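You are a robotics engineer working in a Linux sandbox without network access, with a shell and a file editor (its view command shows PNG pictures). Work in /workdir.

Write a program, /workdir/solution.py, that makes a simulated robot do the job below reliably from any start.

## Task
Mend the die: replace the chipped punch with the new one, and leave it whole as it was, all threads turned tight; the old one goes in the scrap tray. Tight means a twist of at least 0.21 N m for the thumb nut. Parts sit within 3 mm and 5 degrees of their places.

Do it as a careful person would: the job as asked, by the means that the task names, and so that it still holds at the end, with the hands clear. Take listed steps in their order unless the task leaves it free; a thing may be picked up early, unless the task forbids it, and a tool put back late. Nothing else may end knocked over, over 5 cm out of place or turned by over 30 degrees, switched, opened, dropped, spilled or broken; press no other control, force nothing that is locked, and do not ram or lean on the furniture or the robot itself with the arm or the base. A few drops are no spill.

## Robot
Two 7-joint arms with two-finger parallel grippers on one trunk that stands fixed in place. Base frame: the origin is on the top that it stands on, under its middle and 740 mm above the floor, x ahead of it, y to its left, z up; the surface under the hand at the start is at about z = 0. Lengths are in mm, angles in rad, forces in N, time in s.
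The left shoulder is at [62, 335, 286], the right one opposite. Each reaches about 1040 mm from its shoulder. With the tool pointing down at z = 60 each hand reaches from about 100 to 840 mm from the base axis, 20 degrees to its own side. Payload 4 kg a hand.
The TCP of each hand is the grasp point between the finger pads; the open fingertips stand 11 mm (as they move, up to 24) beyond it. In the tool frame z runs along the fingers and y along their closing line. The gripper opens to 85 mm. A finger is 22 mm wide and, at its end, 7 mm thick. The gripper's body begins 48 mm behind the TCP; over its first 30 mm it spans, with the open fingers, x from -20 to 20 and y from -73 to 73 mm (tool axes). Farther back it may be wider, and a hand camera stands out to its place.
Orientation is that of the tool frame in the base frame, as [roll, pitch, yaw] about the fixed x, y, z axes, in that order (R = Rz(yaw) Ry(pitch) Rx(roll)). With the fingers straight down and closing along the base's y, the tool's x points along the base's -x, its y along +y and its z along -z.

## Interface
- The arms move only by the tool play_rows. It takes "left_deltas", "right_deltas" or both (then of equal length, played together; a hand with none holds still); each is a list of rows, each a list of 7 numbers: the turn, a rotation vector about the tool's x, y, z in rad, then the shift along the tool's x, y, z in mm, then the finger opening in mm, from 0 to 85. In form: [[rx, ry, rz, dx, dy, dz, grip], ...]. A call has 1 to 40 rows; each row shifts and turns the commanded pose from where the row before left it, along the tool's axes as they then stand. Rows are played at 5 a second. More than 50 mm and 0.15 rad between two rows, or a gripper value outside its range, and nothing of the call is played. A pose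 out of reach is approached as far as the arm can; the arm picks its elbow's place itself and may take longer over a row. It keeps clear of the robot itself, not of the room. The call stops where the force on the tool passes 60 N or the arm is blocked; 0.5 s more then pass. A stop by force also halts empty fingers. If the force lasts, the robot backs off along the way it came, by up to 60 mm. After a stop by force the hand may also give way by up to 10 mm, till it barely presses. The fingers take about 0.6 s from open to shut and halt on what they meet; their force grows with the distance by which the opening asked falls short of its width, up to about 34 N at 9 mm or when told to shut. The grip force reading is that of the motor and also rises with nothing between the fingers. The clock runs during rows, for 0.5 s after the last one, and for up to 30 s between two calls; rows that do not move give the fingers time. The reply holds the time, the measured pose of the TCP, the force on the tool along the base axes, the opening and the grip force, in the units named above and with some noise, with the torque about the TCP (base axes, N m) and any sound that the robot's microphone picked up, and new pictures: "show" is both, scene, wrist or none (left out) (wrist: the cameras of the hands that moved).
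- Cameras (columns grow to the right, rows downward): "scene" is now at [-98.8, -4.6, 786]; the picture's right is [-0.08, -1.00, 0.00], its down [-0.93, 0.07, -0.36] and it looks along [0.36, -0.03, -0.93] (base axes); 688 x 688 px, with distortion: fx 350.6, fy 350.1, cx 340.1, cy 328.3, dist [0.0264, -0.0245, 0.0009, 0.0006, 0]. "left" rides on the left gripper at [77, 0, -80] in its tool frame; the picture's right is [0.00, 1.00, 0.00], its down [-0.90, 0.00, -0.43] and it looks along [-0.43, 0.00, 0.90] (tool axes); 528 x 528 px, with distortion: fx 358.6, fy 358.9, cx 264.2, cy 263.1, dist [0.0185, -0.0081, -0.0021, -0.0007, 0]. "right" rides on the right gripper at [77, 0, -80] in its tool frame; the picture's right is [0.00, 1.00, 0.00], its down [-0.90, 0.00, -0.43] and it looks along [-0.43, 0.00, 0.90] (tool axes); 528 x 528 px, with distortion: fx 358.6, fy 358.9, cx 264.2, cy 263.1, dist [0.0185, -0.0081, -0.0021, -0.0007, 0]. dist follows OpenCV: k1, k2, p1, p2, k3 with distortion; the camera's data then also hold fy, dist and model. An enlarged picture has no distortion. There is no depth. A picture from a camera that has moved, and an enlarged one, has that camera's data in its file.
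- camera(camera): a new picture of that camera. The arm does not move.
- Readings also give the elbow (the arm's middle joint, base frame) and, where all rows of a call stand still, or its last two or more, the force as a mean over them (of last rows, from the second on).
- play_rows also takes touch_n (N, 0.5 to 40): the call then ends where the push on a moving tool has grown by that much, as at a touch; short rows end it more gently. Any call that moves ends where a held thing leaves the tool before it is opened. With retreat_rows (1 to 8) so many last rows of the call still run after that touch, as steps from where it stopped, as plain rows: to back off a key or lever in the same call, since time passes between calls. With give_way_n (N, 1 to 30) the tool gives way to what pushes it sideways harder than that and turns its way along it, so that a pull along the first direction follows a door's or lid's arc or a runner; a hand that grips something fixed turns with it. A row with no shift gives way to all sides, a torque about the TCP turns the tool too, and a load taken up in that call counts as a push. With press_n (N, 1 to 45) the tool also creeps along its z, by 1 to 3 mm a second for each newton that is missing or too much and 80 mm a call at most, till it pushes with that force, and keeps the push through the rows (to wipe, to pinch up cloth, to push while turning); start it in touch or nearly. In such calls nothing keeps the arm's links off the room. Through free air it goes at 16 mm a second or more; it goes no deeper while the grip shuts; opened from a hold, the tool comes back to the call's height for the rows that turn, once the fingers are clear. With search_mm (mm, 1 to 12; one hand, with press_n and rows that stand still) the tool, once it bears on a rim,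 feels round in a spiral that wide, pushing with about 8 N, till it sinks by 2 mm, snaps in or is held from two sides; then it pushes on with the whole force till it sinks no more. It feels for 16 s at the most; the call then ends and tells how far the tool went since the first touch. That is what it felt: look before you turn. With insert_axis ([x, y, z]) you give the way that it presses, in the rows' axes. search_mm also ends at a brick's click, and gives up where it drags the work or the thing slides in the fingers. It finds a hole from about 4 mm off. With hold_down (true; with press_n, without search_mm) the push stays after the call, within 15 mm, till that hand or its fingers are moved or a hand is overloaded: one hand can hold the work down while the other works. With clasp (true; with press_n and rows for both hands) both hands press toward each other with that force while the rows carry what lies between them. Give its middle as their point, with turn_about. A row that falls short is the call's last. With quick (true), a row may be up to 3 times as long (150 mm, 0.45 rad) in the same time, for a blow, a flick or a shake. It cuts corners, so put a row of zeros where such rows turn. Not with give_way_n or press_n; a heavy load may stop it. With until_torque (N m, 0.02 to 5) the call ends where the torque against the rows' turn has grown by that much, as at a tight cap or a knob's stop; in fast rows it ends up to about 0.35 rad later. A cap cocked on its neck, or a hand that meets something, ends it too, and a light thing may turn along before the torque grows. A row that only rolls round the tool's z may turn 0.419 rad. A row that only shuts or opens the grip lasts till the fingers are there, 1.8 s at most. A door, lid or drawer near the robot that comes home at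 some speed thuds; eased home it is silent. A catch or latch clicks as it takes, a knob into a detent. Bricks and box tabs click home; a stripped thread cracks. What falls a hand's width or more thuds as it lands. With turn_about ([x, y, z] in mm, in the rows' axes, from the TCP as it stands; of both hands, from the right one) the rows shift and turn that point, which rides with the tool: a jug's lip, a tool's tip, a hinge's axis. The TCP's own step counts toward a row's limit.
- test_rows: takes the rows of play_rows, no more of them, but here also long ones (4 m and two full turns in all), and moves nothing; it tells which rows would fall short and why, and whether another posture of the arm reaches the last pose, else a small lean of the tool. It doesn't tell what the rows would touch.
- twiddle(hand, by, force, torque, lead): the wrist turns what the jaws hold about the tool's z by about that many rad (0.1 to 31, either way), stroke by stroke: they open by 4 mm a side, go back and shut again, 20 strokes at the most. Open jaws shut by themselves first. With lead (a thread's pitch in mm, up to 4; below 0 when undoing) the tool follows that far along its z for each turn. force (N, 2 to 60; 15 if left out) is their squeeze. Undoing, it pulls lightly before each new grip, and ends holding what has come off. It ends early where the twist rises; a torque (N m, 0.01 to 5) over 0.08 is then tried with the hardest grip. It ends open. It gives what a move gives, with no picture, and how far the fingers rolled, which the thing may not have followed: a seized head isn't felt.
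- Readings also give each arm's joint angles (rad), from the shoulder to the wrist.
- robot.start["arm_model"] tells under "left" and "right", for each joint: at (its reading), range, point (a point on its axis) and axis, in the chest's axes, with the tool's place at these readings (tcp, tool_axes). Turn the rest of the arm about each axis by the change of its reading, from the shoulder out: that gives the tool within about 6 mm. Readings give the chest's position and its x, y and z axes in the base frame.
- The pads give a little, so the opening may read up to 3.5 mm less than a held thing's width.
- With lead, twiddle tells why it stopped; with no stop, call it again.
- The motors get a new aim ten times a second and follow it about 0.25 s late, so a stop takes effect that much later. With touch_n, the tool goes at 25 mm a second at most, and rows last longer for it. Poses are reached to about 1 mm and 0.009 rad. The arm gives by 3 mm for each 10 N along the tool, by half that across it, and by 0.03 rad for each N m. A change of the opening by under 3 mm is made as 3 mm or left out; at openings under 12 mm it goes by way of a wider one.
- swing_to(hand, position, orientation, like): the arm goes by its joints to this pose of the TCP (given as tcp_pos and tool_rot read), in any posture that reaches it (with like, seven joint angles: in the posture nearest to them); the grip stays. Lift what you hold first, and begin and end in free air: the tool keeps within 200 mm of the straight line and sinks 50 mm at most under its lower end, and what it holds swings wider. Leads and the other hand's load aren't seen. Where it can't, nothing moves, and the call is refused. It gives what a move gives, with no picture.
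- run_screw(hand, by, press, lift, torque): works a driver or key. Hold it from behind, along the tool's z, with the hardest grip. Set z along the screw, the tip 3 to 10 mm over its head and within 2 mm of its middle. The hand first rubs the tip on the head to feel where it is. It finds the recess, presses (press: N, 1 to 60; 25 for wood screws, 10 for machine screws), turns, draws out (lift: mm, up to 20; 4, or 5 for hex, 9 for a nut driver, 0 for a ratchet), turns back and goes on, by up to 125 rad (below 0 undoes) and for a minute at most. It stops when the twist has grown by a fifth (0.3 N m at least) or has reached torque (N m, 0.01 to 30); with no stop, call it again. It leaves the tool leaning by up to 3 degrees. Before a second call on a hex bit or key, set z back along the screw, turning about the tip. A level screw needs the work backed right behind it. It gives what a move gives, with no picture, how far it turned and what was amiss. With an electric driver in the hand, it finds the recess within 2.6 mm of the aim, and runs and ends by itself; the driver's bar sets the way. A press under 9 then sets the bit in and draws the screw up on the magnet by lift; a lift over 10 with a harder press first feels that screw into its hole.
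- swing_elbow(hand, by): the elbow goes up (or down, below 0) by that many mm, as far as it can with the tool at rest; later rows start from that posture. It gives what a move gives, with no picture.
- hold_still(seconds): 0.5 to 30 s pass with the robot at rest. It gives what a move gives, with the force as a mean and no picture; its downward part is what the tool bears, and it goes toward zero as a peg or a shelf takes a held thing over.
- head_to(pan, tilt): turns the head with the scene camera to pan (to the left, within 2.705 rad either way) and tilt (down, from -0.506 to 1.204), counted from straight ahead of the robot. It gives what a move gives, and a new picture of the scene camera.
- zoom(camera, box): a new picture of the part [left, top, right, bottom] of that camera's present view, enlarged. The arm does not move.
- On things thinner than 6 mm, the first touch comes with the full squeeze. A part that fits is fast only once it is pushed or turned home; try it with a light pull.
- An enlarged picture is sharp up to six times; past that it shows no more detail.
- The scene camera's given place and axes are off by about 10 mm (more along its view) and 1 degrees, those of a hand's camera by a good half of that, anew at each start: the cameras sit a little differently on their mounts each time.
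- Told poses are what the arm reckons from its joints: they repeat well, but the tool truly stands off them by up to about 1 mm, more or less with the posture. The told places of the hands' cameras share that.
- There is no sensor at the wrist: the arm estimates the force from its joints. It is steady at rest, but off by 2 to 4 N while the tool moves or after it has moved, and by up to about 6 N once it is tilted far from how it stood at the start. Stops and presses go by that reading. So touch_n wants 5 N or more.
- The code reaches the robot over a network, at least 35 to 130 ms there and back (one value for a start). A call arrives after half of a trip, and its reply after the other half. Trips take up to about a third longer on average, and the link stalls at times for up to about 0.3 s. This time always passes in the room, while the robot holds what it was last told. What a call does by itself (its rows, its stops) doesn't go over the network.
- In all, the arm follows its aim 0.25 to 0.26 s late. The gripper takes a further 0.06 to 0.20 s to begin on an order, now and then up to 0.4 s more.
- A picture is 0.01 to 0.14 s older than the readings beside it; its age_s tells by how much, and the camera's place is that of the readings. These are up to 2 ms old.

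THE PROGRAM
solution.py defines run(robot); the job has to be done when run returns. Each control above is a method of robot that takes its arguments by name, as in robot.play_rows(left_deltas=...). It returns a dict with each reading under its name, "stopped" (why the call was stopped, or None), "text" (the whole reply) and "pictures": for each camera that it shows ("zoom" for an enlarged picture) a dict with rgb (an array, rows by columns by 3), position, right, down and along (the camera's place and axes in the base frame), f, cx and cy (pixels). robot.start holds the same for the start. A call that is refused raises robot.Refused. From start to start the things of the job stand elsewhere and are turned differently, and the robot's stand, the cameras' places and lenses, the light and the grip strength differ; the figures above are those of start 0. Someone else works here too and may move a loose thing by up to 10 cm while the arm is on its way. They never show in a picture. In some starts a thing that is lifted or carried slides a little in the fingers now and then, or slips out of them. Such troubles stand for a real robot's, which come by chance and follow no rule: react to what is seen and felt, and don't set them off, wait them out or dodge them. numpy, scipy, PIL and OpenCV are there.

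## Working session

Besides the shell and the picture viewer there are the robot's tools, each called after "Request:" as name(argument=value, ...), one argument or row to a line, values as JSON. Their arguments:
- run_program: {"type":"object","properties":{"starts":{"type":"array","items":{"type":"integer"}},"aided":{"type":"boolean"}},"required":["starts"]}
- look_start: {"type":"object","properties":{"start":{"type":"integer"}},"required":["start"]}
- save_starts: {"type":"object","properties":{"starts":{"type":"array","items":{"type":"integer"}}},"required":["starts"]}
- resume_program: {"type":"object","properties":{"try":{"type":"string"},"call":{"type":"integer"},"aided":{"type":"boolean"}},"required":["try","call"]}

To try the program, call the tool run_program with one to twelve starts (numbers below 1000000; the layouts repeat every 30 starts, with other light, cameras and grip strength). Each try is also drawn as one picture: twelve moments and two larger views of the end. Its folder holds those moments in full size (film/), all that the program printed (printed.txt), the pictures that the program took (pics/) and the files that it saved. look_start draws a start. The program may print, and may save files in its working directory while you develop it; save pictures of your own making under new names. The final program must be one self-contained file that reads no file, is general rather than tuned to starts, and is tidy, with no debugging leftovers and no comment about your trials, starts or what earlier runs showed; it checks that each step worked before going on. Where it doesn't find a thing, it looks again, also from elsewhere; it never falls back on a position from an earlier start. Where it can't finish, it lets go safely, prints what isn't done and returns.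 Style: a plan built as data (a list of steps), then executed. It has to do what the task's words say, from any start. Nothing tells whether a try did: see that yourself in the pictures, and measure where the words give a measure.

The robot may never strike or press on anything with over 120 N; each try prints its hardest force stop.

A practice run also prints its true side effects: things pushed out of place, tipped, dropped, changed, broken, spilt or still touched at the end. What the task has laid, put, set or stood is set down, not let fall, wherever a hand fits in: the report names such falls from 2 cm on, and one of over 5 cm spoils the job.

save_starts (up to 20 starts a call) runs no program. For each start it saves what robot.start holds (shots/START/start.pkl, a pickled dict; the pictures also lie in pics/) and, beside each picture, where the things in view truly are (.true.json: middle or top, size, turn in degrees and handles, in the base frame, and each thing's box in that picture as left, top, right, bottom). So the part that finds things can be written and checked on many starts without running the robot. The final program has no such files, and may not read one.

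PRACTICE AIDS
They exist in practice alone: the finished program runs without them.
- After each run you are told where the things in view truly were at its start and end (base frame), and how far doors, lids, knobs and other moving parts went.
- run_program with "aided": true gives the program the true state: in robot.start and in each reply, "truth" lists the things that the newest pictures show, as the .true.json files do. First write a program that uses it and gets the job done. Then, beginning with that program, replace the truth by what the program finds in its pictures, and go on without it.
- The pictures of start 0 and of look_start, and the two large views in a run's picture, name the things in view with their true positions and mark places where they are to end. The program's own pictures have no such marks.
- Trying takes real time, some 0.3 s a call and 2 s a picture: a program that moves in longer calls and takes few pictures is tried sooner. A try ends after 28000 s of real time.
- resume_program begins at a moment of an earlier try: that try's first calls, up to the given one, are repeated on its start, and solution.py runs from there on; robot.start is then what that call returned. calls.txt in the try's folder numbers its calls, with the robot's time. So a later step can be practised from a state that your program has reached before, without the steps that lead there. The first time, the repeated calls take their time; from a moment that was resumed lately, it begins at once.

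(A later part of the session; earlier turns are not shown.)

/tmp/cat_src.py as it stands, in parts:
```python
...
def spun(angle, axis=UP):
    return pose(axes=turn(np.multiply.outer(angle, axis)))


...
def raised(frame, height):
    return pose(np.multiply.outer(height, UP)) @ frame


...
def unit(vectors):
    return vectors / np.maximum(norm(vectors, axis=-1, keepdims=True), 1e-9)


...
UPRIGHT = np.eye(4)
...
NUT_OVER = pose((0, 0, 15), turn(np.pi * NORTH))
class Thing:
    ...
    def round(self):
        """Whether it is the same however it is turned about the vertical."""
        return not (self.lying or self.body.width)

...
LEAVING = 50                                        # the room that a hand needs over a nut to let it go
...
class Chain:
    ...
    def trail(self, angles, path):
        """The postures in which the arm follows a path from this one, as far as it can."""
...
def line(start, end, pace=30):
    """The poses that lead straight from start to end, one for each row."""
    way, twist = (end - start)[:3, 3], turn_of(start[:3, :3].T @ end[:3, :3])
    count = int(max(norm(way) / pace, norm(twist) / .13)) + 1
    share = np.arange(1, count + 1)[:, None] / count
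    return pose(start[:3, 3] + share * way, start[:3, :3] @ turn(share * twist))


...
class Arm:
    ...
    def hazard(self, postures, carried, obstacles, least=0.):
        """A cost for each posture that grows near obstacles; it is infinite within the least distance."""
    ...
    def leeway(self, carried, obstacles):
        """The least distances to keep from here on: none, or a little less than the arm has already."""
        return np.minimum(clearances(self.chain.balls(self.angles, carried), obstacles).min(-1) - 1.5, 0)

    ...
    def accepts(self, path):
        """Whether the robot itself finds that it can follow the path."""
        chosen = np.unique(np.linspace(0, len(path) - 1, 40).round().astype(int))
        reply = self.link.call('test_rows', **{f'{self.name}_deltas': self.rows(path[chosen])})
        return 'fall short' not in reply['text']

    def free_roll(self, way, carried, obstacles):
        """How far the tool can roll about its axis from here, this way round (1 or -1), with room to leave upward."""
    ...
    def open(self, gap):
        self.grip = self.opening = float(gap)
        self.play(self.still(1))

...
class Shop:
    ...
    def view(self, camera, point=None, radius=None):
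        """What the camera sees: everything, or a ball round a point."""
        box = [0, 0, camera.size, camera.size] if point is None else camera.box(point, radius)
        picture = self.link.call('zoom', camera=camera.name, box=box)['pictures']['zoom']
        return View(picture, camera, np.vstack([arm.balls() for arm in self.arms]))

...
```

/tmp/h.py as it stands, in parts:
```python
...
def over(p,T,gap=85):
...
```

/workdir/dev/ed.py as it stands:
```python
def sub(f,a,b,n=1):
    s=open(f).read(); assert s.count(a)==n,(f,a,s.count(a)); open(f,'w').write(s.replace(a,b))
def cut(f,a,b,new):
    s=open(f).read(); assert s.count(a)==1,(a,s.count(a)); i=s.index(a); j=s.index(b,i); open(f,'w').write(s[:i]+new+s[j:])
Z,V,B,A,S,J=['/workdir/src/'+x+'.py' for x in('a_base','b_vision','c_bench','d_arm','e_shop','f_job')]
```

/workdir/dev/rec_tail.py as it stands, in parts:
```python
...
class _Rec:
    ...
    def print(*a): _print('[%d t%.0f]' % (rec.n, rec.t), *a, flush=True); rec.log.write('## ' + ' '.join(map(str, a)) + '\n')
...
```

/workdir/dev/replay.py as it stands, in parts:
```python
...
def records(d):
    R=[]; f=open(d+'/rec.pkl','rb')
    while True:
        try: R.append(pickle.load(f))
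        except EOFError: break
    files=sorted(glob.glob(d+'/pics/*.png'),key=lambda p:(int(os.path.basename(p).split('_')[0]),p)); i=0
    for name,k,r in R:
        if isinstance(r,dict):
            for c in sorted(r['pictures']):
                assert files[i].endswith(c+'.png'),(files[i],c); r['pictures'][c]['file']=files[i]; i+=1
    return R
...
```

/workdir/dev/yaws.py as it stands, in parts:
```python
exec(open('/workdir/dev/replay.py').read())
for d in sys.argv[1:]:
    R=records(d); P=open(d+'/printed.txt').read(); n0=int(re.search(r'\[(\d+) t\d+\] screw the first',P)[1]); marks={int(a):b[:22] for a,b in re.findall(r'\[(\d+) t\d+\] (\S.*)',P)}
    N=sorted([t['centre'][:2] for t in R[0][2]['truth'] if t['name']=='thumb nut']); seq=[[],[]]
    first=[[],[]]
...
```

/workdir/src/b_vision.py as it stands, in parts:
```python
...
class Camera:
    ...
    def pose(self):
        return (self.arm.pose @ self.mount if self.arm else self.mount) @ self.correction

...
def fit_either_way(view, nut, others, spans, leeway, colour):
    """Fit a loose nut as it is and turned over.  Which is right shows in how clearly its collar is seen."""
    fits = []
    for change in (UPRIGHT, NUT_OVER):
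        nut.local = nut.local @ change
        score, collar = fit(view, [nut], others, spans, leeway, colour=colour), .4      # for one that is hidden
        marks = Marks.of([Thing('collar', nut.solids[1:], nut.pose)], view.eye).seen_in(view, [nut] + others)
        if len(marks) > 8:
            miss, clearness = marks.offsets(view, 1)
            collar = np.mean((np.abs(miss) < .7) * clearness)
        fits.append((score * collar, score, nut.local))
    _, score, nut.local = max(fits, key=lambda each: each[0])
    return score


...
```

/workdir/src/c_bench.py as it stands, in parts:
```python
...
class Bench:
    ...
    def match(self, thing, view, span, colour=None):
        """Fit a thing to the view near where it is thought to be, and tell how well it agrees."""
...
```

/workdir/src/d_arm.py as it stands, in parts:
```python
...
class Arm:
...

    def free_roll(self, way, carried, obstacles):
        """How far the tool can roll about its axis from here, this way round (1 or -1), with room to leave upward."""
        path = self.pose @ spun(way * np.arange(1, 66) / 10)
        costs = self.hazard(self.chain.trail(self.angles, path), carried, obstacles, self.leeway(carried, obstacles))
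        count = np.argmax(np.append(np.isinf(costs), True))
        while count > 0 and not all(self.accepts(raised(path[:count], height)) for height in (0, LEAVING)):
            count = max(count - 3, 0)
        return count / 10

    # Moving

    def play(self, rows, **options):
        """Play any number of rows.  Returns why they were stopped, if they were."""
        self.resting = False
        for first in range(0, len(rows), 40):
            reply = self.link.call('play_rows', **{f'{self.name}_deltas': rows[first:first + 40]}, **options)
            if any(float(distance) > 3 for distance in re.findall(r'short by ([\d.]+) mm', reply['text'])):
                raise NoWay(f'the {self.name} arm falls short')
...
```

```bash
cd /workdir && export OMP_NUM_THREADS=1 OPENBLAS_NUM_THREADS=1; cat > dev/q1.py <<'E'
exec(open('/workdir/dev/replay.py').read())
for run in ('024_start210','024_start227','024_start215','024_start211'):
    R=records('runs/'+run); last=None; out=[]
    for n,(nm,k,r) in enumerate(R):
        if nm=='zoom':
            for t in r.get('truth',[]):
                if t['name']=='thumb nut' and t['centre'][2]<30:
                    s=(np.round(t['centre']).tolist(),round(t['tilt']))
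                    if last is None or abs(last[1]-s[1])>5 or np.linalg.norm(np.subtract(last[0],s[0]))>3: out.append((n,*s))
                    last=s
    print(run,out)
E
python dev/q1.py; grep -nE "test_rows|##" runs/024_start215/log.txt | sed -n 12,24p | cut -c1-220; sed -n '/^270 t/,/^345 t/p' runs/024_start215/log.txt | grep -v zoom | cut -c1-175
```

```text
024_start210 [(141, [159.0, 101.0, 20.0], 1), (148, [158.0, 101.0, 8.0], 0), (162, [158.0, 102.0, 24.0], 0), (181, [82.0, 116.0, 15.0], 90), (220, [319.0, 163.0, 29.0], 91), (225, [314.0, 166.0, 15.0], 90), (254, [320.0, 163.0, 28.0], 91), (259, [329.0, 157.0, 15.0], 90), (285, [320.0, 162.0, 27.0], 91), (290, [320.0, 162.0, 15.0], 90), (338, [158.0, 162.0, 29.0], 91), (346, [148.0, 162.0, 15.0], 90), (370, [152.0, 133.0, 8.0], 0), (390, [153.0, 132.0, 23.0], 0), (404, [286.0, 205.0, 15.0], 90), (434, [282.0, 200.0, 8.0], 180), (499, [282.0, 199.0, 24.0], 180), (513, [295.0, -43.0, 15.0], 90), (543, [297.0, 97.0, 8.0], 0)]
024_start227 [(145, [238.0, -121.0, 20.0], 1), (153, [240.0, -120.0, 8.0], 0), (168, [240.0, -120.0, 23.0], 0), (185, [279.0, -400.0, 15.0], 90), (247, [322.0, -198.0, 28.0], 91), (253, [321.0, -200.0, 15.0], 90), (288, [239.0, -400.0, 8.0], 180), (338, [239.0, -401.0, 23.0], 180), (353, [294.0, -204.0, 15.0], 90), (387, [216.0, -120.0, 8.0], 0)]
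024_start215 [(375, [120.0, 82.0, 19.0], 1), (381, [120.0, 82.0, 8.0], 0), (395, [121.0, 83.0, 24.0], 0), (410, [405.0, -117.0, 15.0], 90), (445, [400.0, -120.0, 8.0], 180), (490, [400.0, -120.0, 24.0], 180), (500, [302.0, 200.0, 27.0], 89), (506, [306.0, 204.0, 15.0], 90), (537, [221.0, 80.0, 8.0], 0)]
024_start211 [(130, [300.0, -220.0, 21.0], 1), (136, [301.0, -220.0, 8.0], 0), (152, [300.0, -219.0, 24.0], 0), (167, [242.0, -443.0, 15.0], 90)]
65:61 t110.0 R117 test_rows [accepts<travel<travel<look_at] every row is in reach  
68:## unscrew the first nut
72:67 t117.2 R123 test_rows [accepts<travel<get_over<hover] every row is in reach  
81:76 t125.0 R129 test_rows [accepts<<genexpr><free_roll<<genexpr>] every row is in reach  
82:77 t125.0 R130 test_rows [accepts<<genexpr><free_roll<<genexpr>] every row is in reach  
83:78 t125.0 R130 test_rows [accepts<<genexpr><free_roll<<genexpr>] every row is in reach  
84:79 t125.0 R130 test_rows [accepts<<genexpr><free_roll<<genexpr>] every row is in reach  
306:##   the first nut does not come off
321:##   neither hand gets at the first nut
336:##   neither hand gets at the first nut
344:336 t543.4 R1273 test_rows [accepts<travel<travel<rest] every row is in reach  
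353:345 t559.5 R1283 test_rows [accepts<travel<get_over<hover] every row is in reach  
360:352 t565.2 R1287 test_rows [accepts<<genexpr><free_roll<<genexpr>] every row is in reach  
271 t454.7 R1111 play_rows [play<follow<move<align] r [166.8, 244.0, 132.5] rot [3.14, 0.0, -1.74] F [0.0, -0.6, 0.4] tz -0.05 gap 42.8 gf 0.0  
272 t456.4 R1116 play_rows [play<shut<unscrew<take_off] r [166.8, 244.0, 132.4] rot [3.14, 0.0, -1.74] F [0.3, -0.1, 0.7] tz -0.06 gap 29.7 gf 34.8  
273 t457.4 R1120 play_rows [play<shut<unscrew<take_off] r [166.8, 244.0, 132.4] rot [3.14, 0.0, -1.74] F [0.2, -0.2, 0.8] tz -0.06 gap 29.7 gf 34.6  
274 t461.6 R1140 play_rows [play<roll<unscrew<take_off] r [167.0, 243.8, 132.7] rot [3.14, -0.0, 1.53] F [0.4, -0.5, 0.7] tz 0.04 gap 29.1 gf 34.7  
275 t463.6 R1148 play_rows [play<feel<lift<draw] r [167.0, 243.8, 132.7] rot [3.14, -0.0, 1.53] F [0.8, -0.5, 0.5] tz 0.03 gap 29.1 gf 34.9  
276 t464.6 R1154 play_rows [play<follow<move<draw] r [167.0, 243.8, 132.7] rot [3.14, -0.0, 1.53] F [0.7, -0.5, 0.5] tz 0.06 gap 29.1 gf 35.1  
277 t465.7 R1156 play_rows [play<open<unscrew<take_off] r [167.0, 243.8, 132.6] rot [3.14, -0.0, 1.53] F [0.6, -0.5, 0.4] tz 0.05 gap 43.7 gf 0.0  
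278 t469.9 R1159 play_rows [play<roll<strokes<unscrew] r [166.4, 243.3, 132.8] rot [-3.14, 0.0, -1.74] F [0.5, -0.3, 0.4] tz -0.01 gap 43.7 gf 0.1  
280 t471.1 R1160 play_rows [play<follow<move<align] r [166.3, 244.6, 131.7] rot [3.13, 0.0, -1.73] F [0.4, -0.7, 0.8] tz 0.06 gap 43.7 gf 0.1  
281 t472.1 R1161 play_rows [play<follow<move<align] r [167.1, 243.6, 132.3] rot [-3.14, -0.0, -1.73] F [0.8, -0.2, 0.8] tz 0.12 gap 43.7 gf 0.0  
282 t473.1 R1161 play_rows [play<follow<move<align] r [165.8, 243.5, 132.3] rot [-3.14, 0.0, -1.73] F [1.6, -1.6, 0.0] tz 0.1 gap 43.7 gf 0.1  
283 t474.1 R1162 play_rows [play<follow<move<align] r [166.9, 243.7, 131.6] rot [3.14, -0.0, -1.74] F [0.2, -0.8, 1.6] tz 0.08 gap 43.7 gf 0.1  
284 t475.6 R1167 play_rows [play<shut<unscrew<take_off] r [166.9, 243.5, 132.0] rot [3.14, -0.0, -1.74] F [0.3, -0.8, 1.4] tz 0.12 gap 29.1 gf 34.6  
285 t476.6 R1171 play_rows [play<shut<unscrew<take_off] r [166.9, 243.6, 132.0] rot [3.14, -0.0, -1.74] F [0.2, -0.9, 1.6] tz 0.1 gap 29.1 gf 34.8  
286 t480.8 R1191 play_rows [play<roll<unscrew<take_off] r [167.3, 243.9, 132.4] rot [-3.14, 0.0, 1.54] F [0.5, -0.6, 0.0] tz 0.04 gap 29.1 gf 34.6  
287 t482.8 R1199 play_rows [play<feel<lift<draw] r [167.1, 243.9, 132.4] rot [-3.14, 0.0, 1.54] F [0.4, -0.7, -0.2] tz 0.06 gap 29.1 gf 34.6  
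288 t483.8 R1203 play_rows [play<follow<move<draw] r [167.1, 243.9, 132.4] rot [-3.14, 0.0, 1.54] F [0.5, -0.8, -0.2] tz 0.07 gap 29.1 gf 35.1  
289 t484.8 R1206 play_rows [play<open<unscrew<take_off] r [167.1, 243.9, 132.4] rot [-3.14, 0.0, 1.54] F [0.3, -0.7, -0.3] tz 0.06 gap 43.1 gf 0.0  
290 t489.2 R1208 play_rows [play<roll<strokes<unscrew] r [167.2, 243.8, 132.8] rot [3.14, -0.0, -1.73] F [-0.3, -0.6, -0.3] tz -0.04 gap 43.1 gf 0.2  
292 t490.4 R1209 play_rows [play<follow<move<align] r [167.1, 243.8, 131.7] rot [3.14, -0.0, -1.73] F [0.9, -0.5, -0.6] tz -0.06 gap 43.1 gf 0.0  
293 t491.4 R1209 play_rows [play<follow<move<align] r [166.1, 243.8, 131.4] rot [-3.14, 0.0, -1.73] F [0.6, -2.3, -0.1] tz -0.07 gap 43.1 gf 0.0  
294 t492.4 R1210 play_rows [play<follow<move<align] r [167.1, 243.7, 131.2] rot [-3.14, 0.0, -1.73] F [0.2, -1.3, 0.5] tz -0.05 gap 43.1 gf 0.1  
295 t493.6 R1213 play_rows [play<shut<unscrew<take_off] r [167.0, 243.7, 131.1] rot [-3.14, 0.0, -1.73] F [0.3, -1.4, 0.6] tz -0.05 gap 29.7 gf 34.6  
296 t494.6 R1217 play_rows [play<shut<unscrew<take_off] r [167.0, 243.7, 131.1] rot [-3.14, 0.0, -1.73] F [0.3, -1.3, 0.7] tz -0.05 gap 29.7 gf 34.7  
297 t498.8 R1235 play_rows [play<roll<unscrew<take_off] r [166.9, 243.5, 131.4] rot [3.14, 0.0, 1.54] F [1.6, -0.2, 0.2] tz -0.05 gap 29.7 gf 34.6  
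298 t500.8 R1242 play_rows [play<feel<lift<draw] r [166.8, 243.4, 132.4] rot [3.14, 0.0, 1.53] F [1.3, -0.1, -0.2] tz -0.04 gap 29.7 gf 34.7  
299 t501.9 R1247 play_rows [play<follow<move<draw] r [166.7, 243.5, 131.4] rot [3.14, 0.0, 1.53] F [1.8, -1.3, 1.1] tz -0.03 gap 29.7 gf 34.6  
300 t503.1 R1249 play_rows [play<open<unscrew<take_off] r [166.7, 243.5, 131.3] rot [3.14, 0.0, 1.53] F [1.8, -1.3, 0.7] tz -0.05 gap 42.8 gf 0.0  
##   the first nut does not come off
301 t503.9 R1249 play_rows [play<feel<recover] r [166.8, 243.5, 131.4] rot [3.14, 0.0, 1.53] F [2.0, -1.4, 0.6] tz -0.04 gap 42.8 gf 0.1  
302 t504.8 R1250 play_rows [play<open<hover<reach_nut] r [166.8, 243.5, 131.3] rot [3.14, 0.0, 1.53] F [2.0, -1.3, 0.6] tz -0.04 gap 42.8 gf 0.0  
303 t505.6 R1250 play_rows [play<follow<move<travel] r [166.8, 243.5, 131.3] rot [3.14, 0.0, 1.53] F [1.9, -1.4, 0.6] tz -0.04 gap 42.8 gf 0.0  
304 t506.5 R1251 play_rows [play<follow<move<travel] r [166.8, 243.5, 131.3] rot [3.14, 0.0, 1.53] F [1.9, -1.5, 0.6] tz -0.04 gap 42.8 gf 0.1  
305 t507.4 R1252 play_rows [play<follow<move<travel] r [166.8, 243.5, 131.4] rot [3.14, 0.0, 1.53] F [1.9, -1.4, 0.7] tz -0.03 gap 42.8 gf 0.1  
306 t508.3 R1252 play_rows [play<follow<move<travel] r [166.8, 243.5, 131.3] rot [3.14, 0.0, 1.53] F [2.0, -1.4, 0.7] tz -0.03 gap 42.8 gf 0.1  
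307 t509.2 R1253 play_rows [play<follow<move<travel] r [166.8, 243.5, 131.3] rot [3.14, 0.0, 1.53] F [1.9, -1.4, 0.7] tz -0.03 gap 42.8 gf 0.1  
308 t510.1 R1253 play_rows [play<follow<move<travel] r [166.8, 243.5, 131.3] rot [3.14, 0.0, 1.53] F [2.0, -1.4, 0.7] tz -0.05 gap 42.8 gf 0.1  
309 t511.0 R1254 play_rows [play<follow<move<travel] r [166.8, 243.5, 131.3] rot [3.14, 0.0, 1.53] F [2.0, -1.4, 0.6] tz -0.04 gap 42.8 gf 0.0  
310 t511.9 R1254 play_rows [play<follow<move<travel] r [166.8, 243.5, 131.3] rot [3.14, 0.0, 1.53] F [2.0, -1.4, 0.7] tz -0.03 gap 42.8 gf 0.1  
311 t512.8 R1255 play_rows [play<follow<move<travel] r [166.8, 243.5, 131.3] rot [3.14, 0.0, 1.53] F [2.0, -1.5, 0.7] tz -0.02 gap 42.8 gf 0.1  
312 t513.6 R1255 play_rows [play<follow<move<travel] r [166.8, 243.5, 131.3] rot [3.14, 0.0, 1.53] F [2.0, -1.4, 0.8] tz -0.05 gap 42.8 gf 0.1  
313 t514.5 R1256 play_rows [play<follow<move<travel] r [166.8, 243.5, 131.3] rot [3.14, 0.0, 1.53] F [2.0, -1.4, 0.8] tz -0.03 gap 42.8 gf 0.1  
314 t515.4 R1256 play_rows [play<follow<move<travel] r [166.8, 243.5, 131.3] rot [3.14, 0.0, 1.53] F [2.0, -1.4, 0.7] tz -0.03 gap 42.8 gf 0.0  
##   neither hand gets at the first nut
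315 t516.2 R1257 play_rows [play<feel<recover] r [166.8, 243.5, 131.4] rot [3.14, 0.0, 1.53] F [2.1, -1.4, 0.7] tz -0.03 gap 42.8 gf 0.1  
316 t517.1 R1257 play_rows [play<open<hover<reach_nut] r [166.8, 243.5, 131.3] rot [3.14, 0.0, 1.53] F [1.9, -1.4, 0.7] tz -0.02 gap 42.8 gf 0.0  
317 t517.9 R1258 play_rows [play<follow<move<travel] r [166.8, 243.5, 131.3] rot [3.14, 0.0, 1.53] F [1.9, -1.5, 0.6] tz -0.04 gap 42.8 gf 0.1  
318 t518.9 R1258 play_rows [play<follow<move<travel] r [166.8, 243.5, 131.3] rot [3.14, 0.0, 1.53] F [2.0, -1.5, 0.6] tz -0.03 gap 42.8 gf 0.0  
319 t519.7 R1259 play_rows [play<follow<move<travel] r [166.8, 243.5, 131.3] rot [3.14, 0.0, 1.53] F [2.0, -1.4, 0.6] tz -0.03 gap 42.8 gf 0.1  
320 t520.6 R1260 play_rows [play<follow<move<travel] r [166.8, 243.5, 131.3] rot [3.14, 0.0, 1.53] F [2.0, -1.4, 0.5] tz -0.04 gap 42.8 gf 0.1  
321 t521.5 R1260 play_rows [play<follow<move<travel] r [166.8, 243.5, 131.3] rot [3.14, 0.0, 1.53] F [1.9, -1.5, 0.5] tz -0.04 gap 42.8 gf 0.0  
322 t522.4 R1261 play_rows [play<follow<move<travel] r [166.8, 243.5, 131.3] rot [3.14, 0.0, 1.53] F [2.0, -1.4, 0.6] tz -0.03 gap 42.8 gf 0.1  
323 t523.3 R1261 play_rows [play<follow<move<travel] r [166.8, 243.5, 131.3] rot [3.14, 0.0, 1.53] F [2.0, -1.4, 0.6] tz -0.04 gap 42.8 gf 0.1  
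324 t524.2 R1262 play_rows [play<follow<move<travel] r [166.8, 243.5, 131.4] rot [3.14, 0.0, 1.53] F [1.9, -1.4, 0.5] tz -0.04 gap 42.8 gf 0.0  
325 t525.0 R1262 play_rows [play<follow<move<travel] r [166.8, 243.5, 131.3] rot [3.14, 0.0, 1.53] F [1.9, -1.5, 0.6] tz -0.04 gap 42.8 gf 0.1  
326 t525.9 R1263 play_rows [play<follow<move<travel] r [166.8, 243.5, 131.3] rot [3.14, 0.0, 1.53] F [1.9, -1.4, 0.6] tz -0.03 gap 42.8 gf 0.2  
327 t526.9 R1264 play_rows [play<follow<move<travel] r [166.8, 243.5, 131.3] rot [3.14, 0.0, 1.53] F [1.9, -1.4, 0.6] tz -0.04 gap 42.8 gf 0.0  
328 t527.7 R1264 play_rows [play<follow<move<travel] r [166.8, 243.5, 131.3] rot [3.14, 0.0, 1.53] F [1.9, -1.4, 0.6] tz -0.05 gap 42.8 gf 0.0  
##   neither hand gets at the first nut
329 t528.5 R1264 play_rows [play<feel<recover<start_afresh] r [166.8, 243.5, 131.3] rot [3.14, 0.0, 1.53] F [1.9, -1.4, 0.6] tz -0.03 gap 42.8 gf 0.0  
330 t531.8 R1266 swing_to [swing<travel<travel<rest] r [122.7, 0.7, 386.0] rot [-3.14, -0.0, 1.27] F [1.7, -0.3, 0.4] tz -0.06 gap 42.8 gf 0.1  
331 t534.4 R1268 swing_to [swing<travel<travel<rest] r [330.8, -125.8, 385.3] rot [-3.14, 0.0, 0.56] F [0.8, -0.4, -0.3] tz -0.02 gap 42.8 gf 0.2  
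332 t537.0 R1269 swing_to [swing<travel<travel<rest] r [399.0, -359.8, 385.5] rot [-3.14, 0.0, -0.15] F [1.1, -0.5, 0.9] tz -0.05 gap 42.8 gf 0.1  
333 t539.6 R1271 swing_to [swing<travel<travel<rest] r [291.9, -580.6, 385.7] rot [-3.14, 0.0, -0.87] F [0.7, -0.6, -0.1] tz -0.02 gap 42.8 gf 0.2  
334 t542.5 R1272 swing_to [swing<travel<travel<rest] r [63.7, -673.1, 385.4] rot [-3.14, 0.0, -1.57] F [1.7, -0.9, 0.2] tz -0.02 gap 42.8 gf 0.1  
335 t543.4 R1273 swing_to [swing<travel<travel<rest] r [64.0, -663.4, 385.3] rot [-3.14, 0.0, -1.57] F [0.0, -2.3, -0.8] tz 0.01 gap 42.8 gf 0.1  
336 t543.4 R1273 test_rows [accepts<travel<travel<rest] every row is in reach  
338 t545.2 R1275 play_rows [play<open<hover<reach_nut] r [64.0, -663.6, 385.6] rot [-3.14, 0.0, -1.57] F [-0.2, -2.2, -0.7] tz 0.01 gap 42.8 gf 0.1  
339 t546.4 R1276 swing_to [swing<travel<get_over<hover] r [63.1, -673.8, 385.6] rot [-3.14, 0.0, -1.56] F [1.3, -0.6, -0.1] tz -0.04 gap 42.8 gf 0.2  
340 t549.0 R1277 swing_to [swing<travel<get_over<hover] r [292.3, -580.5, 385.3] rot [3.14, 0.0, -1.17] F [0.5, -1.3, -0.4] tz 0.0 gap 42.8 gf 0.0  
341 t551.7 R1278 swing_to [swing<travel<get_over<hover] r [398.6, -360.0, 385.6] rot [-3.14, 0.0, -0.79] F [1.1, -1.7, 0.6] tz -0.12 gap 42.8 gf 0.1  
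342 t554.3 R1280 swing_to [swing<travel<get_over<hover] r [330.4, -125.9, 385.2] rot [3.14, -0.0, -0.4] F [1.4, -1.8, 0.5] tz -0.02 gap 42.8 gf 0.0  
343 t556.9 R1281 swing_to [swing<travel<get_over<hover] r [123.2, 1.3, 385.8] rot [3.14, -0.0, -0.01] F [2.3, -2.0, -0.2] tz -0.03 gap 42.8 gf 0.0  
344 t559.5 R1282 swing_to [swing<travel<get_over<hover] r [166.8, 243.9, 169.9] rot [3.14, 0.0, 0.0] F [0.8, -1.0, 0.5] tz 0.05 gap 42.8 gf 0.0  
345 t559.5 R1283 test_rows [accepts<travel<get_over<hover] every row is in reach  
```

```bash
cd /workdir && export OMP_NUM_THREADS=1 OPENBLAS_NUM_THREADS=1; cat > dev/q1.py <<'E'
exec(open('/workdir/dev/replay.py').read())
R=records('runs/024_start215')
for n in (76,77,78,79,352,353,354,355,356):
    nm,k,r=R[n]
    if nm=='test_rows': a=np.array(k['right_deltas']); print(n,len(a),a.sum(0)[:6],r['text'][:200])
for n in list(range(74,76))+list(range(80,96))+[274,275,301,303,330]+list(range(350,372)):
    nm,k,r=R[n]
    if nm in('zoom','test_rows'): continue
    print(n,np.round(r['right_tcp_pos']),r['right_tool_rot'][2],np.round(r['right_joint angles'],2),[l[5:] for l in r['text'].split('\n') if re.match('right (hand|joints)',l)])
print(R[275][2]['left_joint angles'])
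E
python dev/q1.py | cut -c1-260
```

```text
76 20 [0. 0. 2. 0. 0. 0.] every row is in reach
77 20 [  0.    0.    2.    0.4   0.  -50. ] every row is in reach
78 13 [ 0.   0.  -1.3  0.   0.   0. ] every row is in reach
79 13 [  0.    0.   -1.3   0.4   0.1 -50. ] every row is in reach
352 17 [0.  0.  1.7 0.  0.  0. ] every row is in reach
353 17 [  0.    0.    1.7   0.    0.2 -50. ] every row is in reach
354 16 [ 0.   0.  -1.6  0.   0.   0. ] right hand would fall short: row 16 (row 16: the arm would meet the other arm; short by 0.0 mm and 0.087 rad; no clear posture reaches the last pose from here; it does with the tool turned by [0.0, 0.
355 13 [ 0.   0.  -1.3  0.   0.   0. ] every row is in reach
356 13 [  0.    0.   -1.3   0.    0.2 -50. ] every row is in reach
74 [166. 243. 153.] 0.265 [ 1.4   0.77  0.01  1.2   0.    1.16 -1.12] [" joints allow a turn about the tool's z of: [2.269, -1.222]"]
75 [167. 243. 123.] 0.265 [ 1.39  0.81  0.01  1.24  0.    1.09 -1.12] [" joints allow a turn about the tool's z of: [2.269, -1.222]"]
80 [167. 243. 124.] -1.737 [ 1.64  0.84  0.5   1.25 -0.39  1.14 -2.86] [" joints allow a turn about the tool's z of: [0.349, -3.142]"]
82 [166. 244. 124.] -1.735 [ 1.63  0.84  0.49  1.25 -0.4   1.15 -2.85] [" joints allow a turn about the tool's z of: [0.349, -3.142]"]
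83 [166. 243. 124.] -1.744 [ 1.63  0.83  0.5   1.26 -0.4   1.14 -2.85] [" joints allow a turn about the tool's z of: [0.349, -3.142]"]
84 [167. 243. 124.] -1.735 [ 1.63  0.84  0.49  1.25 -0.4   1.15 -2.85] [" joints allow a turn about the tool's z of: [0.349, -3.142]"]
85 [167. 243. 125.] -1.735 [ 1.63  0.84  0.49  1.25 -0.39  1.15 -2.85] [" joints allow a turn about the tool's z of: [0.349, -3.142]"]
86 [167. 243. 125.] -1.735 [ 1.63  0.84  0.49  1.25 -0.39  1.15 -2.85] [" joints allow a turn about the tool's z of: [0.349, -3.142]"]
87 [167. 244. 126.] 1.55 [ 1.23  0.83 -0.32  1.22  0.26  1.12 -0.01] [" joints allow a turn about the tool's z of: [3.665, 0.0]"]
88 [167. 244. 126.] 1.548 [ 1.23  0.83 -0.32  1.22  0.26  1.12 -0.01] [" joints allow a turn about the tool's z of: [3.665, 0.0]"]
89 [168. 243. 125.] -1.733 [ 1.62  0.84  0.48  1.25 -0.39  1.15 -2.85] [" joints allow a turn about the tool's z of: [0.349, -3.142]"]
91 [166. 244. 127.] -1.731 [ 1.62  0.83  0.48  1.25 -0.39  1.15 -2.85] [" joints allow a turn about the tool's z of: [0.349, -3.142]"]
92 [167. 242. 126.] -1.731 [ 1.63  0.83  0.49  1.26 -0.38  1.14 -2.86] [" joints allow a turn about the tool's z of: [0.349, -3.142]"]
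93 [166. 244. 126.] -1.731 [ 1.63  0.83  0.49  1.25 -0.38  1.14 -2.86] [" joints allow a turn about the tool's z of: [0.349, -3.142]"]
94 [167. 242. 126.] -1.74 [ 1.62  0.83  0.48  1.25 -0.39  1.15 -2.86] [" joints allow a turn about the tool's z of: [0.349, -3.142]"]
95 [167. 242. 126.] -1.74 [ 1.62  0.83  0.48  1.25 -0.39  1.15 -2.86] [" joints allow a turn about the tool's z of: [0.349, -3.142]"]
274 [167. 244. 133.] 1.527 [ 1.15  0.85 -0.48  1.22  0.39  1.16 -0.12] [" joints allow a turn about the tool's z of: [3.665, 0.0]"]
275 [167. 244. 133.] 1.527 [ 1.15  0.85 -0.48  1.22  0.39  1.16 -0.12] [" joints allow a turn about the tool's z of: [3.665, 0.0]"]
301 [167. 244. 131.] 1.534 [ 1.15  0.85 -0.48  1.22  0.39  1.16 -0.11] [' hand out of reach, approached as far as the arm can: row 1 (row 1: the arm would meet the other arm; short by 4.0 mm and 0.0 rad)', " joints allow a turn about the tool's z of: [3.665, 0
303 [167. 244. 131.] 1.534 [ 1.15  0.85 -0.48  1.22  0.39  1.16 -0.11] [' hand out of reach, approached as far as the arm can: row 1 (row 1: the arm would meet the other arm; short by 19.0 mm and 0.0 rad)', " joints allow a turn about the tool's z of: [3.665, 
330 [123.   1. 386.] 1.267 [ 1.3   0.06 -0.08  1.55  0.    1.54 -0.12] []
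350 [166. 244. 160.] 0.0 [ 1.38  0.77 -0.01  1.19  0.01  1.18 -1.39] [" joints allow a turn about the tool's z of: [2.094, -1.396]"]
351 [166. 243. 131.] 0.0 [ 1.38  0.8  -0.01  1.23  0.01  1.12 -1.39] [" joints allow a turn about the tool's z of: [2.094, -1.396]"]
357 [166. 243. 131.] -1.704 [ 1.59  0.82  0.41  1.24 -0.32  1.15 -2.87] [" joints allow a turn about the tool's z of: [0.349, -3.142]"]
359 [166. 245. 132.] -1.702 [ 1.6   0.82  0.41  1.24 -0.32  1.14 -2.87] [" joints allow a turn about the tool's z of: [0.349, -3.142]"]
360 [167. 244. 132.] -1.702 [ 1.59  0.82  0.41  1.23 -0.32  1.16 -2.87] [" joints allow a turn about the tool's z of: [0.349, -3.142]"]
361 [166. 244. 132.] -1.702 [ 1.59  0.81  0.41  1.25 -0.33  1.14 -2.87] [" joints allow a turn about the tool's z of: [0.349, -3.142]"]
362 [167. 245. 132.] -1.703 [ 1.6   0.82  0.41  1.23 -0.32  1.16 -2.88] [" joints allow a turn about the tool's z of: [0.349, -3.142]"]
363 [167. 245. 132.] -1.703 [ 1.6   0.82  0.41  1.23 -0.32  1.16 -2.88] [" joints allow a turn about the tool's z of: [0.349, -3.142]"]
364 [167. 245. 132.] -1.703 [ 1.6   0.82  0.41  1.23 -0.32  1.16 -2.88] [" joints allow a turn about the tool's z of: [0.349, -3.142]"]
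365 [167. 243. 132.] 1.302 [ 1.23  0.83 -0.32  1.21  0.26  1.14 -0.26] [" joints allow a turn about the tool's z of: [3.316, -0.175]"]
366 [167. 244. 136.] 1.299 [ 1.23  0.82 -0.32  1.21  0.26  1.15 -0.26] [" joints allow a turn about the tool's z of: [3.316, -0.175]"]
367 [167. 245. 152.] 1.297 [ 1.23  0.81 -0.32  1.19  0.26  1.18 -0.26] [" joints allow a turn about the tool's z of: [3.316, -0.175]"]
369 [167. 244. 170.] 1.297 [ 1.23  0.79 -0.33  1.16  0.25  1.23 -0.25] [" joints allow a turn about the tool's z of: [3.316, -0.175]"]
370 [119.  79. 172.] 1.59 [1.44 0.41 0.02 1.81 0.   0.93 0.16] []
[-1.344, 0.047, 0.255, 1.56, -0.016, 1.539, 0.023]
```

```bash
cd /workdir && export OMP_NUM_THREADS=1 OPENBLAS_NUM_THREADS=1; cat > dev/q1.py <<'E'
exec(open('/workdir/dev/replay.py').read())
R=records('runs/024_start211'); ims=[]
for n in range(165,len(R)):
    nm,k,r=R[n]
    if nm=='zoom':
        print(n,k['box'],[(t['name'],t.get('centre'),t.get('tilt')) for t in r.get('truth',[]) if 'nut' in t['name']],len(r.get('truth',[])))
        im=cv2.resize(cv2.imread(r['pictures']['zoom']['file']),(250,250),interpolation=cv2.INTER_AREA); cv2.putText(im,str(n),(5,20),0,.6,(255,255,255),2); ims.append(im)
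while len(ims)%7: ims.append(0*ims[0])
cv2.imwrite('m.png',np.vstack([np.hstack(ims[i:i+7]) for i in range(0,len(ims),7)]))
E
python dev/q1.py | cut -c1-200; sed -n '/^258 t/,$p' runs/024_start211/log.txt | cut -c1-170
```

```text
167 [173, 292, 336, 455] [('thumb nut', [207.0, -150.0, 105.0], 0), ('thumb nut', [242.0, -443.0, 15.0], 90)] 10
172 [423, 199, 642, 418] [('thumb nut', [207.0, -150.0, 105.0], 0), ('thumb nut', [242.0, -443.0, 15.0], 90)] 9
178 [0, 0, 528, 528] [('thumb nut', [207.0, -150.0, 105.0], 0), ('thumb nut', [242.0, -443.0, 15.0], 90)] 10
184 [0, 0, 528, 528] [('thumb nut', [207.0, -150.0, 105.0], 0), ('thumb nut', [242.0, -443.0, 15.0], 90)] 10
189 [0, 0, 528, 528] [('thumb nut', [207.0, -150.0, 105.0], 0), ('thumb nut', [242.0, -443.0, 15.0], 90)] 9
194 [0, 0, 528, 528] [('thumb nut', [207.0, -150.0, 105.0], 0), ('thumb nut', [242.0, -443.0, 15.0], 90)] 9
203 [163, 0, 347, 184] [('thumb nut', [207.0, -150.0, 105.0], 0), ('thumb nut', [242.0, -443.0, 15.0], 90)] 10
205 [142, 78, 370, 306] [('thumb nut', [207.0, -150.0, 105.0], 0), ('thumb nut', [242.0, -443.0, 15.0], 90)] 10
212 [137, 200, 376, 439] [('thumb nut', [207.0, -150.0, 105.0], 0), ('thumb nut', [241.0, -443.0, 31.0], 90)] 10
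218 [0, 0, 528, 528] [('thumb nut', [207.0, -150.0, 105.0], 0), ('thumb nut', [319.0, -199.0, 149.0], 180)] 12
219 [136, 201, 378, 443] [('thumb nut', [207.0, -150.0, 105.0], 0), ('thumb nut', [320.0, -199.0, 149.0], 180)] 11
221 [136, 201, 379, 444] [('thumb nut', [207.0, -150.0, 105.0], 0), ('thumb nut', [319.0, -200.0, 31.0], 179)] 10
229 [169, 254, 347, 432] [] 0
233 [203, 158, 314, 269] [] 0
234 [0, 0, 528, 528] [] 0
237 [202, 158, 313, 269] [] 0
238 [0, 0, 528, 528] [] 0
241 [203, 157, 314, 268] [] 0
242 [0, 0, 528, 528] [] 0
248 [203, 157, 314, 268] [] 0
249 [0, 0, 528, 528] [] 0
252 [203, 157, 314, 268] [] 0
253 [0, 0, 528, 528] [] 0
258 [323, 177, 533, 387] [] 0
263 [201, 317, 320, 436] [] 0
258 t471.5 R702 zoom [view<_views] scene [323, 177, 533, 387]  
## _right
259 t480.6 R715 play_rows [play<open<hover<take] r [58.8, -665.5, 385.8] rot [-3.14, -0.0, -1.57] F [-1.7, -1.7, 0.2] tz -0.05 gap 42.9 gf 0.0  
260 t485.2 R718 swing_to [swing<travel<get_over<hover] r [325.2, -509.6, 240.1] rot [-2.78, -0.15, 0.32] F [-1.2, -0.1, 0.3] tz 0.19 gap 42.9 gf 0.1  
261 t489.7 R721 swing_to [swing<travel<get_over<hover] r [323.9, -208.3, 156.1] rot [-3.14, -0.78, 2.09] F [-1.8, -4.5, -1.7] tz -0.08 gap 42.9 gf 0.1  
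262 t489.7 R721 test_rows [accepts<travel<get_over<hover] every row is in reach  
263 t489.7 R721 zoom [view<locate<hover<take] right [201, 317, 320, 436]  
##   the first nut has moved
264 t491.4 R723 play_rows [play<feel<recover] r [323.1, -208.4, 175.0] rot [-3.14, -0.78, 2.09] F [-0.9, -2.7, -0.6] tz -0.01 gap 42.9 gf 0.1  
## now [ 318.4 -200.8   -0. ] [-0.  0.  1.]
## take the hands away
265 t496.0 R726 swing_to [swing<travel<travel<rest] r [322.9, -507.3, 252.9] rot [-2.77, -0.17, 0.32] F [-1.5, -0.3, -0.8] tz 0.04 gap 42.9 gf 0.0  
266 t500.5 R728 swing_to [swing<travel<travel<rest] r [58.8, -665.5, 385.8] rot [3.14, -0.0, -1.57] F [-0.9, 0.1, 0.7] tz 0.13 gap 42.9 gf 0.1  
267 t500.5 R728 test_rows [accepts<travel<travel<rest] every row is in reach  
## The die is mended.
```

View /workdir/m.png

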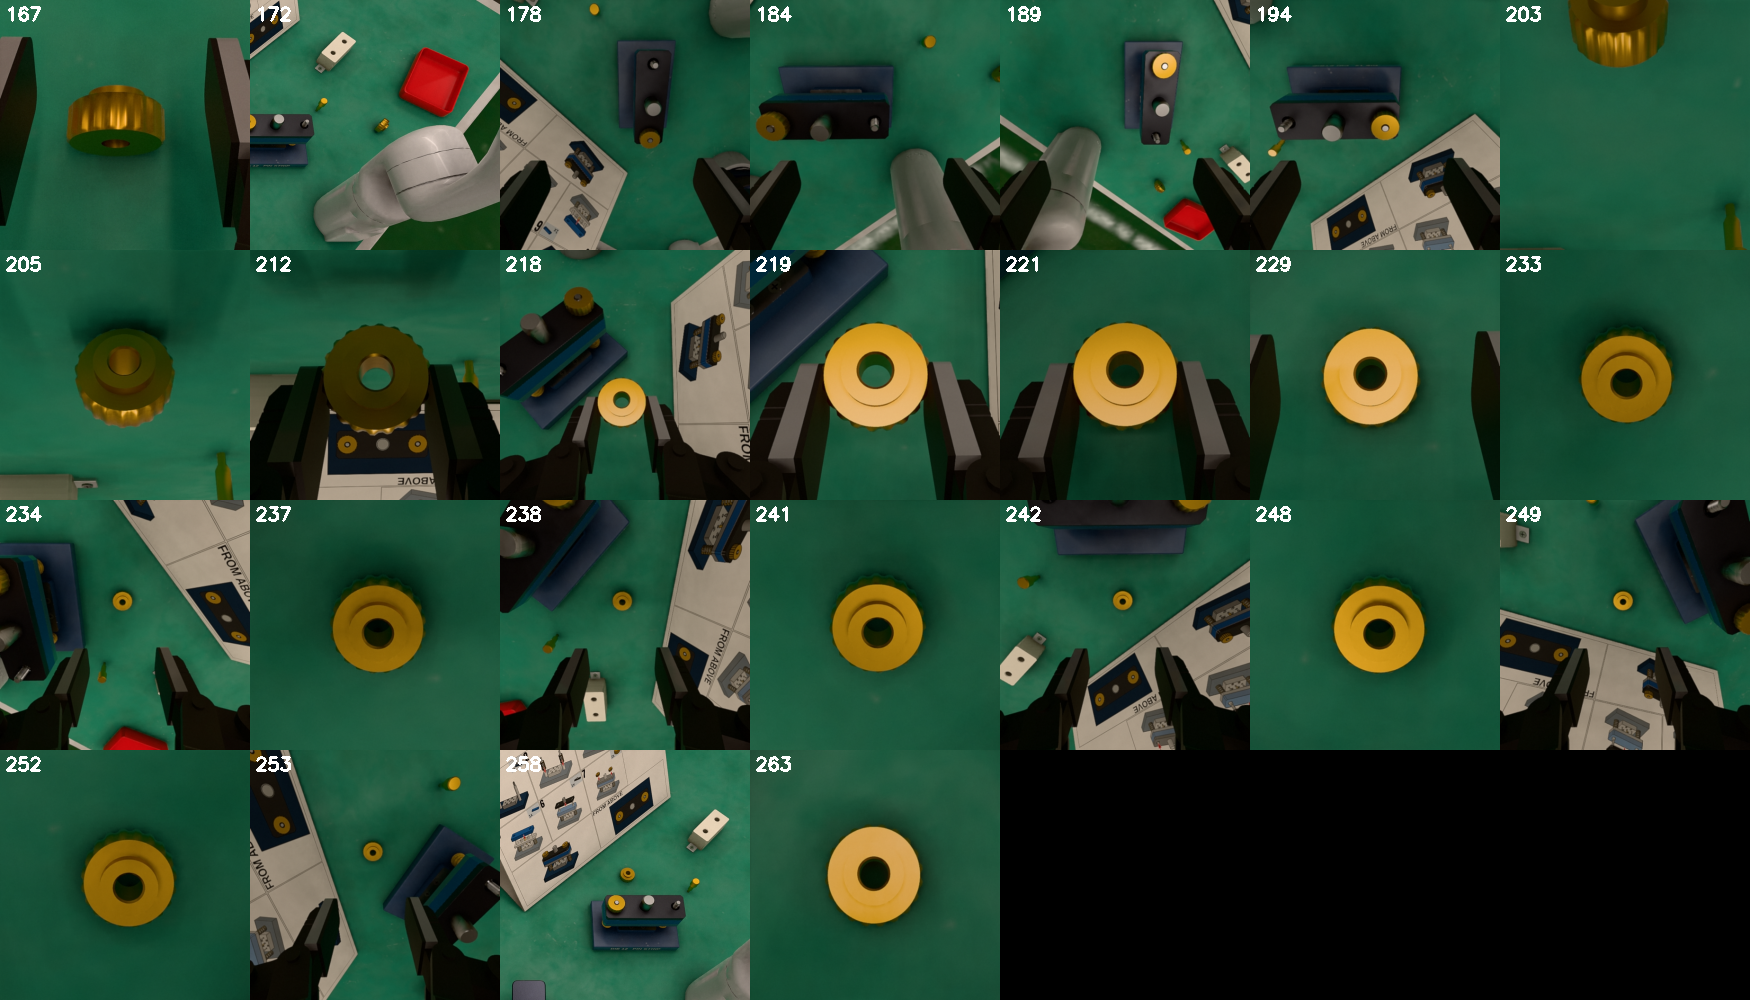

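```bash
cd /workdir && export OMP_NUM_THREADS=1 OPENBLAS_NUM_THREADS=1; cat > /tmp/e5.py <<'E'
exec(open('/workdir/dev/ed.py').read())
sub(V,'''    """Fit a loose nut as it is and turned over.  Which is right shows in how clearly its collar is seen."""
    fits = []
    for change in (UPRIGHT, NUT_OVER):
''','''    """Fit a loose nut as it is and turned over.  Seen at a slant, its collar shows which is right."""
    fits, slanted = [], abs(unit(view.eye - nut.centre) @ nut.pose[:3, 2]) < .97
    for change in (UPRIGHT, NUT_OVER)[:1 + slanted]:
''')
cut(A,"    def free_roll(","    # Moving",'''    def free_roll(self, way, carried, obstacles):
        """How far the tool can roll about its axis from here, this way round (1 or -1), and then leave upward."""
        path = self.pose @ spun(way * np.arange(1, 66) / 10)
        costs = self.hazard(self.chain.trail(self.angles, path), carried, obstacles, self.leeway(carried, obstacles))
        for count in range(min(np.argmax(np.append(np.isinf(costs), True)), 62), 0, -2):
            further = path[:count + 2]
            if self.accepts(np.concatenate([further, line(further[-1], raised(further[-1], LEAVING), 10)])):
                return count / 10
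        return 0

''')
E
python /tmp/e5.py; sed -n '/^346 t/,/^370 t/p' runs/024_start210/log.txt | cut -c1-190; (timeout 500 python dev/harvest.py runs/024_start210 runs/024_start211 &  timeout 500 python dev/harvest.py runs/024_start227 runs/024_start215; wait)
```

```text
346 t567.2 R789 zoom [view<locate<put<shift] right [173, 181, 357, 365]  
##   made room
347 t572.1 R793 play_rows [play<feel<recover] r [159.1, 160.6, 175.5] rot [-3.14, 0.03, 1.58] F [-0.2, 1.6, -1.8] tz -0.21 gap 43.2 gf 0.0  
348 t574.3 R795 swing_to [swing<travel<travel<look_at] r [151.8, 172.2, 195.1] rot [-3.14, 0.0, 1.31] F [1.3, 0.7, -2.4] tz -0.16 gap 43.2 gf 0.1  
349 t574.3 R795 test_rows [accepts<travel<travel<look_at] every row is in reach  
350 t574.3 R795 zoom [view<locate<inspect<make_room] right [211, 166, 317, 272]  
351 t574.3 R796 zoom [view<inspect<make_room<_turn] right [0, 0, 528, 528]  
352 t576.3 R798 play_rows [play<open<hover<take] r [151.8, 172.1, 194.9] rot [-3.14, 0.0, 1.31] F [1.2, 0.7, -2.3] tz -0.16 gap 43.2 gf 0.0  
353 t577.9 R799 swing_to [swing<travel<get_over<hover] r [148.6, 161.6, 163.1] rot [3.14, 0.0, 1.56] F [0.7, 1.8, -1.1] tz -0.24 gap 43.2 gf 0.1  
354 t577.9 R799 test_rows [accepts<travel<get_over<hover] every row is in reach  
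355 t577.9 R800 zoom [view<locate<hover<take] right [202, 155, 324, 277]  
356 t582.5 R803 play_rows [play<approach<straddle<take] r [148.0, 161.5, 76.5] rot [3.14, 0.0, 1.57] F [0.9, 1.4, -1.6] tz -0.15 gap 43.2 gf 0.0  
357 t582.5 R804 zoom [view<locate<straddle<take] right [172, 185, 357, 370]  
358 t583.8 R805 play_rows [play<follow<move<align] r [149.2, 161.0, 77.9] rot [3.14, -0.01, 1.56] F [0.5, 1.2, -1.1] tz -0.21 gap 43.2 gf 0.0  
359 t584.8 R805 play_rows [play<follow<move<align] r [149.2, 160.2, 76.6] rot [3.14, 0.0, 1.56] F [0.7, 0.9, -1.0] tz -0.28 gap 43.2 gf 0.0  
360 t588.4 R807 play_rows [play<feel<straddle<take] r [149.5, 160.1, 32.5] rot [-3.14, 0.0, 1.56] F [0.9, 0.2, -1.3] tz -0.19 gap 43.2 gf 0.0  
361 t590.0 R809 play_rows [play<shut<take<shift] r [149.5, 160.1, 32.8] rot [3.14, 0.0, 1.56] F [0.9, 0.2, -1.3] tz -0.19 gap 28.8 gf 34.7  
362 t591.0 R810 play_rows [play<shut<take<shift] r [149.5, 160.1, 32.8] rot [3.14, 0.0, 1.56] F [0.9, 0.1, -1.3] tz -0.2 gap 28.8 gf 34.5  
363 t593.0 R812 play_rows [play<feel<lift<draw] r [149.4, 160.9, 39.2] rot [3.14, 0.0, 1.56] F [0.8, 1.6, -2.8] tz -0.35 gap 28.8 gf 34.9  
364 t594.4 R813 play_rows [play<feel<lift<draw] r [149.4, 160.3, 48.9] rot [3.14, 0.0, 1.56] F [0.7, 1.4, -2.8] tz -0.22 gap 28.8 gf 34.5  
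365 t594.4 R814 zoom [view<check_hold<put<shift] right [147, 224, 380, 457]  
366 t596.5 R817 play_rows [play<follow<move<travel] r [149.9, 160.0, 170.8] rot [3.14, 0.0, 1.56] F [0.2, 1.3, -1.9] tz -0.11 gap 0.0 gf 28.5 stopped in row 6 (right hand): the held thing le
##   the right arm was stopped: stopped in row 6 (right hand): the held thing left the tool; the commanded pose is now the measured one
367 t597.6 R818 play_rows [play<open<recover] r [150.0, 159.9, 170.6] rot [-3.14, 0.0, 1.56] F [0.1, 1.2, -1.7] tz -0.11 gap 43.2 gf 0.0  
368 t599.1 R819 swing_to [swing<travel<travel<look_at] r [153.6, 172.1, 204.8] rot [3.14, 0.0, 1.31] F [1.2, 0.9, -2.8] tz -0.11 gap 43.2 gf 0.1  
369 t599.1 R819 test_rows [accepts<travel<travel<look_at] every row is in reach  
370 t599.1 R820 zoom [view<sweep<searches<find] right [0, 0, 528, 528]  
runs/024_start227 90
runs/024_start215 97
runs/024_start210 136
runs/024_start211 68
```

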